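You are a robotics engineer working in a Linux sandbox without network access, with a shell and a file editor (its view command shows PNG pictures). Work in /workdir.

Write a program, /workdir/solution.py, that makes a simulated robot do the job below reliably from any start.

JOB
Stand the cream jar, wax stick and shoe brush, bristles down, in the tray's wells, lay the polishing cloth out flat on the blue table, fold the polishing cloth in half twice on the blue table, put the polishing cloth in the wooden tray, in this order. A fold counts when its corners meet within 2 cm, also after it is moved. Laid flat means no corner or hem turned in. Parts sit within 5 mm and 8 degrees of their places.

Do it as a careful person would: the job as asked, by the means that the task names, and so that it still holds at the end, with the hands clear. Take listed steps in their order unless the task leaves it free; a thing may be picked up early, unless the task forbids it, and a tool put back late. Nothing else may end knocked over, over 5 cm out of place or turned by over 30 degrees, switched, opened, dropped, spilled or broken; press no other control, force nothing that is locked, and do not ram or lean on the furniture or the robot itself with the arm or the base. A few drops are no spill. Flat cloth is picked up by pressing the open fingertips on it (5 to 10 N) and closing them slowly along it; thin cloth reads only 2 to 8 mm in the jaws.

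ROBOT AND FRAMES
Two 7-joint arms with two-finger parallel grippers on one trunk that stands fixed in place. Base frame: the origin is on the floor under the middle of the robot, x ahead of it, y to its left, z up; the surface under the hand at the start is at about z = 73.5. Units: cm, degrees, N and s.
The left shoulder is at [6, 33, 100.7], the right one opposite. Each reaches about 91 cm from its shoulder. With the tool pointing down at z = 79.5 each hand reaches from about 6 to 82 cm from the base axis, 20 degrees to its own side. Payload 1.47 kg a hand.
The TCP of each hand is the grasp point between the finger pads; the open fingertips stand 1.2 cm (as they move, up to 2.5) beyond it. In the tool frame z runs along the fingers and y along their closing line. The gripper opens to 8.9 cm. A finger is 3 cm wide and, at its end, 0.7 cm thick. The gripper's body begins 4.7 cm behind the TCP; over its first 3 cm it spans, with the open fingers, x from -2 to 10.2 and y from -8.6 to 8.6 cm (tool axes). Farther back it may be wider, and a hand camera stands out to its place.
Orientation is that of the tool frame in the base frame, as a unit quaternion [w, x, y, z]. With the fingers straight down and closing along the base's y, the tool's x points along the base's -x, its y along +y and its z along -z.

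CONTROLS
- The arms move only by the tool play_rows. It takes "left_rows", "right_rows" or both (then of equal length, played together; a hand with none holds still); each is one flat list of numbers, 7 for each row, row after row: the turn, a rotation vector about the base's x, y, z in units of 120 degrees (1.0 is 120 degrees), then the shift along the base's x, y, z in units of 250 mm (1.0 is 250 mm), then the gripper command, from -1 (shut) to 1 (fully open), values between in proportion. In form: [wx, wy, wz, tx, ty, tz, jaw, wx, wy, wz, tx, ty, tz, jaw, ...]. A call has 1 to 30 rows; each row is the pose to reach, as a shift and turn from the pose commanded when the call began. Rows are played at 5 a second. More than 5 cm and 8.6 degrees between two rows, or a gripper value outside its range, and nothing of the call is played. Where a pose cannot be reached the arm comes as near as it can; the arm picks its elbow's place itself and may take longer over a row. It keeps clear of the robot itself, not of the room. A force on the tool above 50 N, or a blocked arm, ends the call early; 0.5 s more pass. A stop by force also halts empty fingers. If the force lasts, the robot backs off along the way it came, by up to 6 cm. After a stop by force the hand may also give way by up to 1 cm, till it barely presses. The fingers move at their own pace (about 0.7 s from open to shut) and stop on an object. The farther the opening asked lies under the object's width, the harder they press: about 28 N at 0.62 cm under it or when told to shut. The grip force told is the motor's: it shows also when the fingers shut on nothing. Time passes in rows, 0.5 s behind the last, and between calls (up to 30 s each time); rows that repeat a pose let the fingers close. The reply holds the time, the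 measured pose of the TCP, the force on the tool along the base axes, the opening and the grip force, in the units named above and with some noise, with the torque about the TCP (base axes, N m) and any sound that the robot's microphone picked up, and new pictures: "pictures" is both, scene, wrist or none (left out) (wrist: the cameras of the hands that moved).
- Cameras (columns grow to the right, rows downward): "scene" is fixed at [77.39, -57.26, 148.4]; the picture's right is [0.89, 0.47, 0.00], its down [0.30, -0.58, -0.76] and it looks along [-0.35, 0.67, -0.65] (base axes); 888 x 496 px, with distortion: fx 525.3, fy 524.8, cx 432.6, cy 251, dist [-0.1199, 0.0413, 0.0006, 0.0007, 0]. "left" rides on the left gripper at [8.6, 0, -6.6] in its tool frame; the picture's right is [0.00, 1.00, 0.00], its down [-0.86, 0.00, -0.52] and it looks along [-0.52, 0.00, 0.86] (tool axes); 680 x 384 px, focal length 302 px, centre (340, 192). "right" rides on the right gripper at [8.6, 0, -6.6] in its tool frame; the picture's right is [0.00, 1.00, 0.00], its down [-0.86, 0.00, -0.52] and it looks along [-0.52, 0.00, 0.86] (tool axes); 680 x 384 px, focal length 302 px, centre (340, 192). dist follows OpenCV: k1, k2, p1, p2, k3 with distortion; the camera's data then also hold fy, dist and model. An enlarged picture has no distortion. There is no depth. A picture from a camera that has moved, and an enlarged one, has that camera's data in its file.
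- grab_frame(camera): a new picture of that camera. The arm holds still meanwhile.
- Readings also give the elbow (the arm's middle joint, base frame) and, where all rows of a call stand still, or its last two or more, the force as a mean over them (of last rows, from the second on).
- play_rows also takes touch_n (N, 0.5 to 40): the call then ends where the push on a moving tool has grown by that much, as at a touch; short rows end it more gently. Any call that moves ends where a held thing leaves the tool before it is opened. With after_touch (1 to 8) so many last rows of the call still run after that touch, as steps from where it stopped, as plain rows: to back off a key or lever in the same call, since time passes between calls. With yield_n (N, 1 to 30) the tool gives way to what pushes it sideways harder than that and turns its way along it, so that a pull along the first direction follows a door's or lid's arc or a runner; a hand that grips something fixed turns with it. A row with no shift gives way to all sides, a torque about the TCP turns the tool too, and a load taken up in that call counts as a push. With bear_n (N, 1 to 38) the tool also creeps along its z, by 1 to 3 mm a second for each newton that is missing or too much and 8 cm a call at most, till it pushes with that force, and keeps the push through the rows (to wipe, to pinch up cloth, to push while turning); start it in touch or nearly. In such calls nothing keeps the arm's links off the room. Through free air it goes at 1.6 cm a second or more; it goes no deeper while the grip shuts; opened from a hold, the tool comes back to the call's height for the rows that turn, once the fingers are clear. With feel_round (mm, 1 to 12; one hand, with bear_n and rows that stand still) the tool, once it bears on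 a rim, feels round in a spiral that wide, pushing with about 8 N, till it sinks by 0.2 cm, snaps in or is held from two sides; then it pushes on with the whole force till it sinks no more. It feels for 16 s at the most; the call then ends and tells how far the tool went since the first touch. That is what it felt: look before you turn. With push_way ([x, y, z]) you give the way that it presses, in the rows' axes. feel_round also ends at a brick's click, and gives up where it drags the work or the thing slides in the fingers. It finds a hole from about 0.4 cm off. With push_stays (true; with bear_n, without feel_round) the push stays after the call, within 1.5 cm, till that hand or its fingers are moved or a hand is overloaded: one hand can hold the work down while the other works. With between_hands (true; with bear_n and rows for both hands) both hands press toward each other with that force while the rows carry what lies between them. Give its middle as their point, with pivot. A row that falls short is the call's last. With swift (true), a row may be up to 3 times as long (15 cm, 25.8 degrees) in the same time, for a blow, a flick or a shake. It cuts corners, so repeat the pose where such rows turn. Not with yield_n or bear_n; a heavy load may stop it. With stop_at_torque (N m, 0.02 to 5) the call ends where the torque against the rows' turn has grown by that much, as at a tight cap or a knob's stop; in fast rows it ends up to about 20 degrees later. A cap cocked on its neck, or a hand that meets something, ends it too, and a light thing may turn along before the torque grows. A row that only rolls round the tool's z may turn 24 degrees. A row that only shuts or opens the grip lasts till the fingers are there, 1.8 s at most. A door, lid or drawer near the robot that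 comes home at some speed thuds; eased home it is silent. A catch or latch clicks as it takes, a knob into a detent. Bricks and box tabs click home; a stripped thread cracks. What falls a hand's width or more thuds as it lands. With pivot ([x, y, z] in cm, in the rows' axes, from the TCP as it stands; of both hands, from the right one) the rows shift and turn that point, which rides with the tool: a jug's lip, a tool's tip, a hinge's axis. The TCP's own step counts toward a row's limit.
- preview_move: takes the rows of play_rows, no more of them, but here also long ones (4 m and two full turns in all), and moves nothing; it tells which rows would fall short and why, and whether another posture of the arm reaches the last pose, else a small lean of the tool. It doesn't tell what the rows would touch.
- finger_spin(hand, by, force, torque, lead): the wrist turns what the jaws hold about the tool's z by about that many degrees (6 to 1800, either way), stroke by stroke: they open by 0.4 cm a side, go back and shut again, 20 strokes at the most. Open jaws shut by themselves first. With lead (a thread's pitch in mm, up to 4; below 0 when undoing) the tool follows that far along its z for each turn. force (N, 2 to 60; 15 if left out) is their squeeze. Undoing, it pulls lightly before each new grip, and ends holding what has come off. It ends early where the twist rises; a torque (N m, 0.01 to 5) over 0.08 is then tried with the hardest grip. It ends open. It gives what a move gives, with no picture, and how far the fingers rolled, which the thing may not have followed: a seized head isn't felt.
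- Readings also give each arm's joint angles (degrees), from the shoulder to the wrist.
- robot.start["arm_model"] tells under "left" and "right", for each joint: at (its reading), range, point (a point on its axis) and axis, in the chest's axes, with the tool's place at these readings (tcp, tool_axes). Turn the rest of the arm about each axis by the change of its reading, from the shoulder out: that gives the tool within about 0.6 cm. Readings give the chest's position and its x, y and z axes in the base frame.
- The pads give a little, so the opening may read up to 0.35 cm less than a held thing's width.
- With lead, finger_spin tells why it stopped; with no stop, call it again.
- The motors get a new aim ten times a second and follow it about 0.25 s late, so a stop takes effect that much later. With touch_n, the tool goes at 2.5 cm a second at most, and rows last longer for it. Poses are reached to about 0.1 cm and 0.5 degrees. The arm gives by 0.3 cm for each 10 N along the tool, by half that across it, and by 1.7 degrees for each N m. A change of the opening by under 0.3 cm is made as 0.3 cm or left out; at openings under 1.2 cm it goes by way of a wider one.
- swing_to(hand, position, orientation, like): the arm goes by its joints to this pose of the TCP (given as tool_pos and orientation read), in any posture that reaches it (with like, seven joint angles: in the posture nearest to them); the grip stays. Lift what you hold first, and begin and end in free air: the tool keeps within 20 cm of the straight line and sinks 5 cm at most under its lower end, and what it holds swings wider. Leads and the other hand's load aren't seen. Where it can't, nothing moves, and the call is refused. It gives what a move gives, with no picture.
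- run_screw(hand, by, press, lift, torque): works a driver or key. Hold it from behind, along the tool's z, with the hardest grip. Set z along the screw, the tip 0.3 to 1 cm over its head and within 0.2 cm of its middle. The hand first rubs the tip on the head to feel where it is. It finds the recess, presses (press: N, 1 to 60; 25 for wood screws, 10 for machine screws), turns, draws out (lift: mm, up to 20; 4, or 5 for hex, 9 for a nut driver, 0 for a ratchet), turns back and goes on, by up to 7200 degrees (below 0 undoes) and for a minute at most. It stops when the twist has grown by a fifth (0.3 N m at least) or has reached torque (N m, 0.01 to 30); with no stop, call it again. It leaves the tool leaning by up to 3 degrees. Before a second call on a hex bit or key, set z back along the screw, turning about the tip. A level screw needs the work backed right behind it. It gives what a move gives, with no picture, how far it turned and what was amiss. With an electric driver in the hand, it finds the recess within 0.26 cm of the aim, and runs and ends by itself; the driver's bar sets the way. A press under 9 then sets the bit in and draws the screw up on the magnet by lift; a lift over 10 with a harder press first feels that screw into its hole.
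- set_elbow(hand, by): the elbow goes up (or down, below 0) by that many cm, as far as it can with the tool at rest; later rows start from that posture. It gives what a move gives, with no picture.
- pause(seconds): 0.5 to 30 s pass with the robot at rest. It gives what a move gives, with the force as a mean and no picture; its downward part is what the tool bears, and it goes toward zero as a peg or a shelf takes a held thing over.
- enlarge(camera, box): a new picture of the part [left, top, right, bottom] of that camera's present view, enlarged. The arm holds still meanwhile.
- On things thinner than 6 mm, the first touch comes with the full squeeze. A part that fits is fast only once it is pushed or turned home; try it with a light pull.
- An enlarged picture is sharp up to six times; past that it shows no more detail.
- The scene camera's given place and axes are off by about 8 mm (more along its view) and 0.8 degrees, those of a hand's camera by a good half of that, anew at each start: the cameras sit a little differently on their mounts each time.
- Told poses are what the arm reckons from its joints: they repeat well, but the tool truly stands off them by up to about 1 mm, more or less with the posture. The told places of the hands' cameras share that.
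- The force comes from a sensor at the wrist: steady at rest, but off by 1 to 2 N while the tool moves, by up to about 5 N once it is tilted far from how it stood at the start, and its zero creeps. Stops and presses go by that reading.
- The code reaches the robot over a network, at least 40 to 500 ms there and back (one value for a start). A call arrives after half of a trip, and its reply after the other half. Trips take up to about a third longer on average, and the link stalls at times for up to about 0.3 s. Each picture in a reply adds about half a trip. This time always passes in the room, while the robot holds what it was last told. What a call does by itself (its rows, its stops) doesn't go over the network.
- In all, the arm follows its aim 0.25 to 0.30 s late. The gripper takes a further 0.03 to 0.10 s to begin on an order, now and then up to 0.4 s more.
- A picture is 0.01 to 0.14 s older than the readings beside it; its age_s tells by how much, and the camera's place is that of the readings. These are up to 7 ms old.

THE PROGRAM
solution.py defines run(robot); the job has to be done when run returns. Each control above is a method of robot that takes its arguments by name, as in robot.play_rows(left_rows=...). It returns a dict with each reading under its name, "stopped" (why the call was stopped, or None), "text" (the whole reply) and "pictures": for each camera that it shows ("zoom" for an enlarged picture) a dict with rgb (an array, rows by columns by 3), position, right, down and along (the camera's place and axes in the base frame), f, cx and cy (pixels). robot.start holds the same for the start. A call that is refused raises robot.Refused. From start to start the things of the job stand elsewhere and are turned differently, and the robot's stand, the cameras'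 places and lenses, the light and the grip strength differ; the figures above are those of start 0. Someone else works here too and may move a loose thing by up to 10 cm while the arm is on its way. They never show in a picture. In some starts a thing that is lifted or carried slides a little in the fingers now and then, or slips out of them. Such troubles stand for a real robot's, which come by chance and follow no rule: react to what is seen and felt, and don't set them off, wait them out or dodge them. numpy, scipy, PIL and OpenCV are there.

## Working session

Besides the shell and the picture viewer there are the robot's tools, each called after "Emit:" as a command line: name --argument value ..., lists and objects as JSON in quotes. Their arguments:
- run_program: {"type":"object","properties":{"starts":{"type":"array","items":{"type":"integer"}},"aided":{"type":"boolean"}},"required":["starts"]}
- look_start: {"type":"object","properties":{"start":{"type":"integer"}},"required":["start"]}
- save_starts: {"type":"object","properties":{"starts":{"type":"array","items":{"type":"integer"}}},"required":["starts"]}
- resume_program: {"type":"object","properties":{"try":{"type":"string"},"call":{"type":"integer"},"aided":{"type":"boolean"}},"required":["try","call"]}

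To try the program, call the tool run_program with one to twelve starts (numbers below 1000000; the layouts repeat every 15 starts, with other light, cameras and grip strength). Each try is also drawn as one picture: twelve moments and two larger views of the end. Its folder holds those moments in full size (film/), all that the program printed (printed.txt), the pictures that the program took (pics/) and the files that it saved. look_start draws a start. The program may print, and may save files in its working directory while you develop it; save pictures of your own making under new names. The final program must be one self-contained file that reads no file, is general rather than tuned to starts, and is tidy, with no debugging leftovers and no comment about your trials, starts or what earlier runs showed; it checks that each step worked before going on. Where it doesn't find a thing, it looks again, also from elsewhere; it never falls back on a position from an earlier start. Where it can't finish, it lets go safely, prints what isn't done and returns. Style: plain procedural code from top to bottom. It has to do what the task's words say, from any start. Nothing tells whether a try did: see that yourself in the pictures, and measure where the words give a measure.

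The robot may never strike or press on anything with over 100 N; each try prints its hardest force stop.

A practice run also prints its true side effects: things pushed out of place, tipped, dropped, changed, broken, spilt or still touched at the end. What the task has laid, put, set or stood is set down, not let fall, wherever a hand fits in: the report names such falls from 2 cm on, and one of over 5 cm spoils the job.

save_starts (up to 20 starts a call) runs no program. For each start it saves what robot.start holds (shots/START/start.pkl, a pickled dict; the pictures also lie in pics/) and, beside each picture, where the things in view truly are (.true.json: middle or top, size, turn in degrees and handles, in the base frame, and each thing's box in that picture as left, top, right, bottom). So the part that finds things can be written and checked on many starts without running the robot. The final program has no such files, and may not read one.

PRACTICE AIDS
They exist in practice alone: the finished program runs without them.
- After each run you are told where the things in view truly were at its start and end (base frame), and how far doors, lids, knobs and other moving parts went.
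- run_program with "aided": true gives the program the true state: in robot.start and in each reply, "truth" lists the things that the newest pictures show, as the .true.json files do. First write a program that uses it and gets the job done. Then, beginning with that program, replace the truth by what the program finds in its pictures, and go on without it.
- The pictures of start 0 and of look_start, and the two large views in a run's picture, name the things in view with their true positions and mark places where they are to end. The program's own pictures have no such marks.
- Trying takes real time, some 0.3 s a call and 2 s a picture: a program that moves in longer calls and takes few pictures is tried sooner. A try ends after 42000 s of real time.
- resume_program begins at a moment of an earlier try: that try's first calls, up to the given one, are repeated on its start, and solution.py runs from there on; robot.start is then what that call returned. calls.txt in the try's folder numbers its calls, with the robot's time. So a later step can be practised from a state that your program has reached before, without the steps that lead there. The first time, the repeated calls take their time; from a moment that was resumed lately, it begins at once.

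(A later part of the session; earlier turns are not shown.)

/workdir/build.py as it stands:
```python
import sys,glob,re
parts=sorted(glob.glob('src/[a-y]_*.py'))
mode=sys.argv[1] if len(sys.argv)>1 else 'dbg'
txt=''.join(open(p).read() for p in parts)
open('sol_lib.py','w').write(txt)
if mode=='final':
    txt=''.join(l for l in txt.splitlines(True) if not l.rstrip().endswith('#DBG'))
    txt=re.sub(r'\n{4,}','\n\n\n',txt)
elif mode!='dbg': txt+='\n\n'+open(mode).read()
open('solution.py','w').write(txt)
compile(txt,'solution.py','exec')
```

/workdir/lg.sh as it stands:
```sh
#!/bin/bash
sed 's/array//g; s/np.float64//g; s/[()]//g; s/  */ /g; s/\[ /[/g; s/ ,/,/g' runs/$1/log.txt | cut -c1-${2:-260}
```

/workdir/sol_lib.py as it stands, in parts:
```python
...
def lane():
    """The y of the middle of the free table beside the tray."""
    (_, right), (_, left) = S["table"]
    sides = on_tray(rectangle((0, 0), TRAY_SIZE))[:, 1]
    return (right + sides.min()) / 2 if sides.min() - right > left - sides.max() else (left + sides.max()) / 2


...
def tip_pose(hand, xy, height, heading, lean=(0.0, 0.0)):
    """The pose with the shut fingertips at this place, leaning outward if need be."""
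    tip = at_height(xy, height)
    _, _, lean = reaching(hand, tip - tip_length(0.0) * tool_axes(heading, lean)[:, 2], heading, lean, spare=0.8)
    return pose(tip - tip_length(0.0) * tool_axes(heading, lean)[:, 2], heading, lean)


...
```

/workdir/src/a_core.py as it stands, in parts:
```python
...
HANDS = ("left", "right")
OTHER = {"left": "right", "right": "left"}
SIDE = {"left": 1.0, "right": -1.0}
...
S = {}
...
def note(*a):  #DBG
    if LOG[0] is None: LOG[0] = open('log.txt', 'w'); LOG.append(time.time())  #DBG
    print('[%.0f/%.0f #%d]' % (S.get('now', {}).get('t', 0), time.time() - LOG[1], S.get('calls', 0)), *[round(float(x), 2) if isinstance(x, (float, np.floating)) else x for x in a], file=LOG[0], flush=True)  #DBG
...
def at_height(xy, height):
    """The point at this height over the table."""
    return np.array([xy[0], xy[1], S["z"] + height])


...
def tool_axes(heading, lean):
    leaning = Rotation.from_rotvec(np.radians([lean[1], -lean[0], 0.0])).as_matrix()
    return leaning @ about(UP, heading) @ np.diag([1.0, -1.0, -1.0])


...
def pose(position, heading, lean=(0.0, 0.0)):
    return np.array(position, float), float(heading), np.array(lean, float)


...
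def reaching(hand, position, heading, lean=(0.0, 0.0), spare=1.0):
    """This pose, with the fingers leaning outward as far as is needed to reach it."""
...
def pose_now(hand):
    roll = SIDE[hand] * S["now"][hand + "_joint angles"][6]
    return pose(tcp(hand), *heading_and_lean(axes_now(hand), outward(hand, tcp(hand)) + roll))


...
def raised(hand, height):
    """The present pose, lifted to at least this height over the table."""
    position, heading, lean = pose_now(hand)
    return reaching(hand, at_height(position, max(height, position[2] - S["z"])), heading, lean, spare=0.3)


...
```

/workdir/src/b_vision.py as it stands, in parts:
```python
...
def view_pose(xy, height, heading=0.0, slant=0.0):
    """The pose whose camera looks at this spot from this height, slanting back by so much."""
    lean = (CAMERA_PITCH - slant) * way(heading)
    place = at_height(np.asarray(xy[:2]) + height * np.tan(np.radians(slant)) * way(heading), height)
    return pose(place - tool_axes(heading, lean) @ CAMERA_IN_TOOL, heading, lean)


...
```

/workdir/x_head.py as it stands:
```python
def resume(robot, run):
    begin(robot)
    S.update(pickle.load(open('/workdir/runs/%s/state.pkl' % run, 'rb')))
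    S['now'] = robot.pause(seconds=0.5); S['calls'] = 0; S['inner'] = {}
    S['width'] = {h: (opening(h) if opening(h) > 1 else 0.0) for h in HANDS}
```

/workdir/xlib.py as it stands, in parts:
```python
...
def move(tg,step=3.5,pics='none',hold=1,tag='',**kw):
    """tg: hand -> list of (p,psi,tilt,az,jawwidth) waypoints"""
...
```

```bash
cd /workdir && cat x_head.py - > x1.py <<'E'

def rows_of(paths):
    rows = {}
    for hand, own in paths.items():
        p0 = pose_now(hand); origin, back = p0[0], tool_axes(*p0[1:]).T
        rows[hand + '_rows'] = [float(v) for p, h, lean in own for v in [*Rotation.from_matrix(tool_axes(h, lean) @ back).as_rotvec(degrees=True) / 120, *(p - origin) / 25, 0.0]]
    return rows
def J(tag):
    note(tag, *[(h, np.array(S['now'][h + '_joint angles']).round().astype(int), np.array(S['now'][h + '_elbow']).round().astype(int)) for h in HANDS])
def pv(tag, paths):
    try:
        r = S['robot'].preview_move(**rows_of(paths))
        note(tag, {k: v for k, v in r.items() if k in ('text', 'stopped')} if 1 else r, list(r.keys())[:8] if tag == 'a' else '')
    except S['robot'].Refused as e:
        note(tag, 'refused', e)
def run(robot):
    resume(robot, '016_start7')
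    S['frames'] = {}
    J('start')
    move({hand: [raised(hand, 30.0), pose(at_height((46.0, SIDE[hand] * 25.0), 33.0), 0.0)] for hand in HANDS}, step=4.8, settle=0)
    J('front')
    y = lane()
    views = {hand: reaching(hand, *view_pose(np.array([52, y]) + [0, SIDE[hand] * 13.0], 40.0)) for hand in HANDS}
    move({h: [views[h]] for h in HANDS}, step=4.8); J('look')
    ref = {h: S['now'][h + '_joint angles'] for h in HANDS}
    pv('a', {h: [tip_pose(h, (50, y + SIDE[h] * 13), 12, 0.0)] for h in HANDS})
    for gap, tilt in ((11, 0), (11, 5), (11, 10), (11, 15), (9, 15), (13, 0)):
        pv('side %d %d' % (gap, tilt), {h: [tip_pose(h, (52, y + SIDE[h] * 13), 12, SIDE[h] * 90.0), tip_pose(h, (52, y + SIDE[h] * gap / 2), 5, SIDE[h] * 90.0, (0, -SIDE[h] * tilt)),
             tip_pose(h, (60, y + SIDE[h] * gap / 2), 17, SIDE[h] * 90.0, (0, -SIDE[h] * tilt)), tip_pose(h, (48, y + SIDE[h] * gap / 2), 1, SIDE[h] * 90.0, (35, -SIDE[h] * tilt))] for h in HANDS})
    for far in HANDS:
        near = OTHER[far]
        for tilt in (0, 25):
            d = SIDE[near]
            pv('nearfar %s %d' % (far, tilt), {far: [tip_pose(far, (64, y - d * 5), 15, 0.0), tip_pose(far, (64, y), 1, 0.0), tip_pose(far, (64, y + 12), 17, 0.0), tip_pose(far, (64, y - 7), 1, 0.0, (0, tilt))],
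                near: [tip_pose(near, (40, y + d * 10), 15, 0.0), tip_pose(near, (38, y), 1, 0.0), tip_pose(near, (38, y + 12), 17, 0.0), tip_pose(near, (38, y - 7), 1, 0.0, (0, tilt))]})
    S['frames'] = {}
    for x, h_, t in ((45, 12, 0), (36, 12, 0), (28.5, 33, 0), (28.5, 14, 0), (43, 12, 30), (43, 12, 40), (39, 12, 40)):
        move({h: [tip_pose(h, (x, y + SIDE[h] * 13), h_, SIDE[h] * 90.0 * (t > 0), (t, 0))] for h in HANDS}, step=4.8); J('at %s %s %s' % (x, h_, t))
    move({h: [raised(h, 18), views[h]] for h in HANDS}, step=4.8); J('look again')
    for h in HANDS:
        w = Rotation.from_matrix(tool_axes(*views[h][1:])).as_quat()
        S['now'] = robot.swing_to(hand=h, position=views[h][0].tolist(), orientation=[float(w[3]), *map(float, w[:3])], like=ref[h]); J('swung')
    note(S['now']['text'][:300])
E
python3 build.py x1.py
```

```text
(no output)
```

Emit:
run_program --starts '[7]' --aided true

```text
start 7: the program ran to its end; ended at 29 s after 25 calls; force stops 0; side effects: none; picture: runs/017_start7/film.png
truly, at the start (base frame, cm): shoe brush middle [73.6, 15.7, 75.2], turned 111.0 degrees; cream jar middle [70.8, 6.2, 75.5], turned 71.0 degrees; wax stick middle [68.9, 25.0, 76.4], turned 7.0 degrees; polishing cloth middle [68.4, -8.8, 75.2], its own corners [[69.4, 3.1, 74.0], [70.0, -6.5, 73.6], [77.3, -18.2, 74.8], [60.7, -5.8, 73.6]], 27% lying open; blue table top [59.0, 0.5, 73.5], turned 0.0 degrees; wooden tray top [48.5, 20.0, 74.1], turned -90.0 degrees; ninth strap end middle [58.6, -38.8, 82.3], turned to 125.0 degrees (shut 0.0, open 125.0); first strap end middle [62.2, -38.3, 82.2], turned to 125.0 degrees (shut 0.0, open 125.0); eighth strap end middle [58.6, -45.2, 82.3], turned to 125.0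 degrees (shut 0.0, open 125.0); small punch middle [39.8, 40.0, 76.5], turned -90.0 degrees; small punch middle [44.2, 40.0, 76.5], turned -90.0 degrees; small punch middle [35.4, 40.0, 76.5], turned -90.0 degrees; medium punch middle [48.6, 40.0, 76.5], turned -90.0 degrees; moulded upper middle [61.2, -42.1, 78.1], turned 0.0 degrees; wooden tray middle [52.0, 20.0, 74.8], turned -90.0 degrees; seventh strap end middle [62.9, -45.6, 82.2], turned to 125.0 degrees (shut 0.0, open 125.0)
truly, at the end (base frame, cm): shoe brush middle [73.6, 15.7, 75.2], turned 111.0 degrees; cream jar middle [70.8, 6.2, 75.5], turned 71.0 degrees; wax stick middle [68.9, 25.0, 76.4], turned 7.0 degrees; polishing cloth middle [68.4, -8.8, 75.2], its own corners [[69.4, 3.1, 74.0], [70.0, -6.5, 73.6], [77.3, -18.2, 74.8], [60.7, -5.8, 73.6]], 27% lying open; blue table top [59.0, 0.5, 73.5], turned 0.0 degrees; wooden tray top [48.5, 20.0, 74.1], turned -90.0 degrees; ninth strap end middle [58.6, -38.8, 82.3], turned to 125.0 degrees (shut 0.0, open 125.0); first strap end middle [62.2, -38.3, 82.2], turned to 125.0 degrees (shut 0.0, open 125.0); second strap end middle [64.5, -38.3, 82.2], turned to 125.0 degrees (shut 0.0, open 125.0); eighth strap end middle [58.6, -45.2, 82.3], turned to 125.0 degrees (shut 0.0, open 125.0); third strap end middle [67.0, -38.7, 82.2], turned to 125.0 degrees (shut 0.0, open 125.0); seventh strap end middle [62.9, -45.6, 82.2], turned to 125.0 degrees (shut 0.0, open 125.0); moulded upper middle [61.2, -42.1, 78.1], turned 0.0 degrees; fourth strap end middle [68.9, -41.2, 82.2], turned to 125.0 degrees (shut 0.0, open 125.0); wooden tray middle [52.0, 20.0, 74.8], turned -90.0 degrees; sixth strap end middle [65.4, -45.2, 82.2], turned to 125.0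 degrees (shut 0.0, open 125.0)
truly, parts that move: ninth strap end turns from 0 (shut) to 125 (open) degrees: 125 at the start, 125 to 125 on the way, 125 at the end; first strap end turns from 0 (shut) to 125 (open) degrees: 125 at the start, 125 to 125 on the way, 125 at the end; eighth strap end turns from 0 (shut) to 125 (open) degrees: 125 at the start, 125 to 125 on the way, 125 at the end; seventh strap end turns from 0 (shut) to 125 (open) degrees: 125 at the start, 125 to 125 on the way, 125 at the end; sixth strap end turns from 0 (shut) to 125 (open) degrees: 125 at the start, 125 to 125 on the way, 125 at the end; fifth strap end turns from 0 (shut) to 125 (open) degrees: 125 at the start, 125 to 125 on the way, 125 at the end; second strap end turns from 0 (shut) to 125 (open) degrees: 125 at the start, 125 to 125 on the way, 125 at the end; third strap end turns from 0 (shut) to 125 (open) degrees: 125 at the start, 125 to 125 on the way, 125 at the end
```

```bash
cd /workdir && ./lg.sh 017_start7 520
```

```text
[1/0 #0] start 'left', [36, -24, -15, 121, -6, 82, -157], [1, 38, 130] 'right', [100, -31, -66, 119, -29, 76, -135], [13, -46, 127]
[9/5 #2] front 'left', [-12, -15, 20, 115, 5, 79, 7], [4, 31, 130] 'right', [52, -17, -35, 115, -10, 80, 20], [5, -39, 130]
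[11/6 #3] look 'left', [-13, -13, 52, 124, -15, 41, 50], [4, 28, 130] 'right', [43, -33, -25, 144, -36, 42, 40], [-1, -43, 128]
[11/6 #3] a {'stopped': None, 'text': 'every row is in reach'} ['stopped', 'text', 'every row is in reach', 'truth', 'pictures']
[11/6 #3] side 11 0 {'stopped': None, 'text': 'every row is in reach'} 
[11/6 #3] side 11 5 {'stopped': None, 'text': 'every row is in reach'} 
[11/6 #3] side 11 10 {'stopped': None, 'text': 'every row is in reach'} 
[11/6 #3] side 11 15 {'stopped': None, 'text': 'every row is in reach'} 
[11/7 #3] side 9 15 {'stopped': None, 'text': 'every row is in reach'} 
[11/7 #3] side 13 0 {'stopped': None, 'text': 'every row is in reach'} 
[11/7 #3] nearfar left 0 {'stopped': None, 'text': 'every row is in reach'} 
[11/7 #3] nearfar left 25 {'stopped': None, 'text': 'every row is in reach'} 
[11/8 #3] nearfar right 0 {'stopped': None, 'text': 'every row is in reach'} 
[11/8 #3] nearfar right 25 {'stopped': None, 'text': 'left hand would fall short: row 4 row 4: the arm would meet the other arm; short by 22.7 cm and 22.0 degrees; another posture of the arm reaches the last pose'} 
[13/9 #4] at 45 12 0 'left', [-10, 18, 52, 118, -18, 52, 51], [18, 31, 128] 'right', [58, -9, -44, 140, -8, 47, 19], [9, -36, 130]
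[14/10 #5] at 36 12 0 'left', [-14, -1, 59, 133, 1, 47, 45], [9, 29, 130] 'right', [51, -28, -34, 155, -20, 51, 32], [2, -42, 129]
[16/12 #6] at 28.5 33 0 'left', [-4, -29, 44, 115, 20, 87, 35], [-5, 28, 128] 'right', [50, -49, -16, 134, -12, 94, 39], [-5, -48, 124]
[18/13 #7] at 28.5 14 0 'left', [-7, -22, 59, 140, 23, 54, 35], [-2, 27, 129] 'right', [46, -48, -24, 164, -20, 63, 39], [-5, -48, 124]
[21/15 #8] at 43 12 30 'left', [-42, -42, 92, 141, 44, 24, 110], [-5, 16, 122] 'right', [5, -24, 7, 169, -28, 6, 130], [-1, -33, 130]
[22/16 #9] at 43 12 40 'left', [-38, -47, 96, 146, 48, 13, 113], [-8, 15, 120] 'right', [-24, -29, 37, 175, -34, -13, 141], [-2, -26, 128]
[24/17 #10] at 39 12 40 'left', [-28, -51, 92, 150, 49, 18, 117], [-12, 18, 119] 'right', [-10, -39, 21, 181, -48, -7, 152], [-8, -29, 127]
[27/18 #11] look again 'left', [-30, -22, 67, 124, 2, 40, 38], [1, 24, 129] 'right', [48, -34, -29, 143, -39, 43, 42], [-1, -44, 128]
[28/19 #11] swung 'left', [-12, -13, 52, 124, -15, 41, 51], [4, 28, 130] 'right', [48, -34, -29, 143, -39, 43, 43], [-1, -44, 128]
[29/20 #11] swung 'left', [-13, -13, 52, 124, -15, 41, 50], [4, 28, 130] 'right', [41, -33, -24, 144, -34, 40, 39], [-2, -42, 128]
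[29/20 #11] t: 29.1
left_tool_pos: [48.04, 2.03, 103.35]
left_orientation: [0.001, 0.963, 0.001, 0.268]
left_ft_force: [0.0, -0.5, 0.2]
left_torque: [0.06, 0.02, 0.0]
left_grip_width: 8.89
left_grip_force: 0.1
left_joint angles: [-12.6, -12.8, 52.1, 124.1, -15.0, 40.7, 50.5]
left_elbow: [3.59, 28.19, 130.0]
rig
```

```bash
cd /workdir && ./lg.sh 016_start0 200 | grep -n -B6 -A3 'left the tool'; ./lg.sh 016_start8 200 | grep -n -B6 -A3 'left the tool'; grep -h -c 'left the tool' runs/*/log.txt | tr '\n' ' '; grep -l 'left the tool' runs/*/log.txt runs/*/printed.txt; for r in 016_start0 016_start7 016_start5 016_start3; do ./lg.sh $r 200 | grep -E 'taut' | cut -d' ' -f3- | tr '\n' ';'; echo; done
```

```text
75-[298/590 #141] square [18.33 28.38 28.55 26.84] 630.57 [95, 97, 51, 106]
76-[298/590 #141] choose 11.754631219523047, {'left': [45.75, -14.81, 75.82], 40.864496410176436, [0., 0.], 'right': [67.55, -20.94, 75.82], 78.02182968933245, [0., 0.]}
77-[310/607 #145] touched [0.05, 0.01, 0.39], [0.2, -0.1, 0.4] [0.02, -0.01, 0.26], [-0.2, 0.3, 0.8]
78-[313/615 #146] closed 0.12, 27.5, [-0.8, 1.5, 5. ] 0.23, 27.6, [0.9, 0., 3.8]
79-[314/620 #147] lifted 0.12, 27.7, [0.1, 0., 0. ] 0.23, 27.8, [-0.2, 0.4, -0.1] [[49.3, -9.5, 74.6], [42.8, -16.9, 74.3], [66.0, -22.7, 73.6], [72.5, 4.4, 74.7]], 0.67, 76.2
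80-[321/644 #150] taut 22.56 0.08 0.23
81:[325/658 #151] !! stopped in row 15 left hand: the held thing left the tool; the commanded pose is now the measured one
82-[346/738 #156] released [-0.2 -0.4 2.1] [0. 0.8 0.6]
83-[349/744 #160] LOOK [[67.8, 1.9, 73.6], [50.1, -3.3, 73.6], [47.4, -27.4, 73.6], [66.4, -27.1, 73.6]], 0.67, 76.3
84-[349/744 #160] square [24.66 19.14 29.43 23.37] 581.64 [93, 90, 88, 106]
98-[423/883 #189] LOOK [[56.8, 4.5, 73.6], [33.8, 2.2, 73.6], [37.5, -26.9, 73.6], [59.6, -23.7, 73.6]], 0.88, 75.1
99-[423/883 #189] square [29.26 24.81 29.51 26.3 ] 770.73 [97, 99, 94, 101]
100-[423/883 #189] choose 12.111503265152125, {'left': [36.81, -0.58, 75.87], -43.727406322917474, [0., -0.], 'right': [38.61, -23.25, 75.87], 12.91683055480434, [0., 0.]}
101-[434/895 #193] touched [0.07, -0.05, 0.24], [-0.2, -0.6, 0.8] [0.03, -0., 0.24], [-0.2, -0.2, 1.6]
102-[436/903 #194] closed 0.06, 28.1, [-0.2, -1.8, 4.3] 0.7, 2.7, [0.1, -2.9, 11.3]
103-[438/907 #195] lifted 0.06, 27.9, [0.3, -0.6, -0.1] 0.26, 27.8, [-0.1, 0.1, 0.1] [[55.6, 5.2, 73.6], [33.6, 1.8, 74.6], [36.4, -22.9, 73.7], [59.1, -23.1, 73.6]], 0.82, 76.2
104:[439/912 #196] !! stopped in row 6 left hand: the held thing left the tool; the commanded pose is now the measured one
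105-[453/952 #200] released [-0.4 0.2 0.5]
106-[457/957 #204] LOOK [[47.3, -2.0, 75.7], [51.1, -6.1, 76.3], [71.3, -13.0, 74.4], [54.8, -14.0, 75.0]], 0.32, 77.6
107-[457/957 #204] square [15.85 22.76 1.1 27.9 ] 255.92 [83, 24, 58, 59]
0 0 0 0 0 0 0 0 1 0 1 0 0 0 0 0 0 1 1 0 0 0 0 0 0 0 0 1 0 0 0 0 1 0 runs/008_start12/log.txt
runs/008_start18/log.txt
runs/009_start12/log.txt
runs/009_start14/log.txt
runs/016_start0/log.txt
runs/016_start8/log.txt
taut 16.0 0.35 0.39;taut 22.68 0.27 0.23;taut 17.48 0.27 0.23;taut 22.56 0.08 0.23;taut 21.21 0.23 0.23;taut 20.89 0.23 0.23;taut 22.38 0.23 0.23;
taut 18.35 0.38 0.21;taut 25.61 0.24 0.28;taut 21.24 0.24 0.32;taut 21.43 0.24 0.24;
taut 20.59 0.24 0.24;taut 20.94 0.24 0.36;taut 21.55 0.24 0.24;taut 20.11 0.28 0.24;taut 21.25 0.24 0.28;
taut 26.38 0.33 0.28;taut 18.73 0.4 0.25;taut 18.82 0.25 0.25;taut 15.2 0.47 0.25;taut 17.25 0.25 0.25;taut 15.48 0.53 0.2;taut 22.82 0.15 0.25;taut 17.7 0.2 0.25;
```

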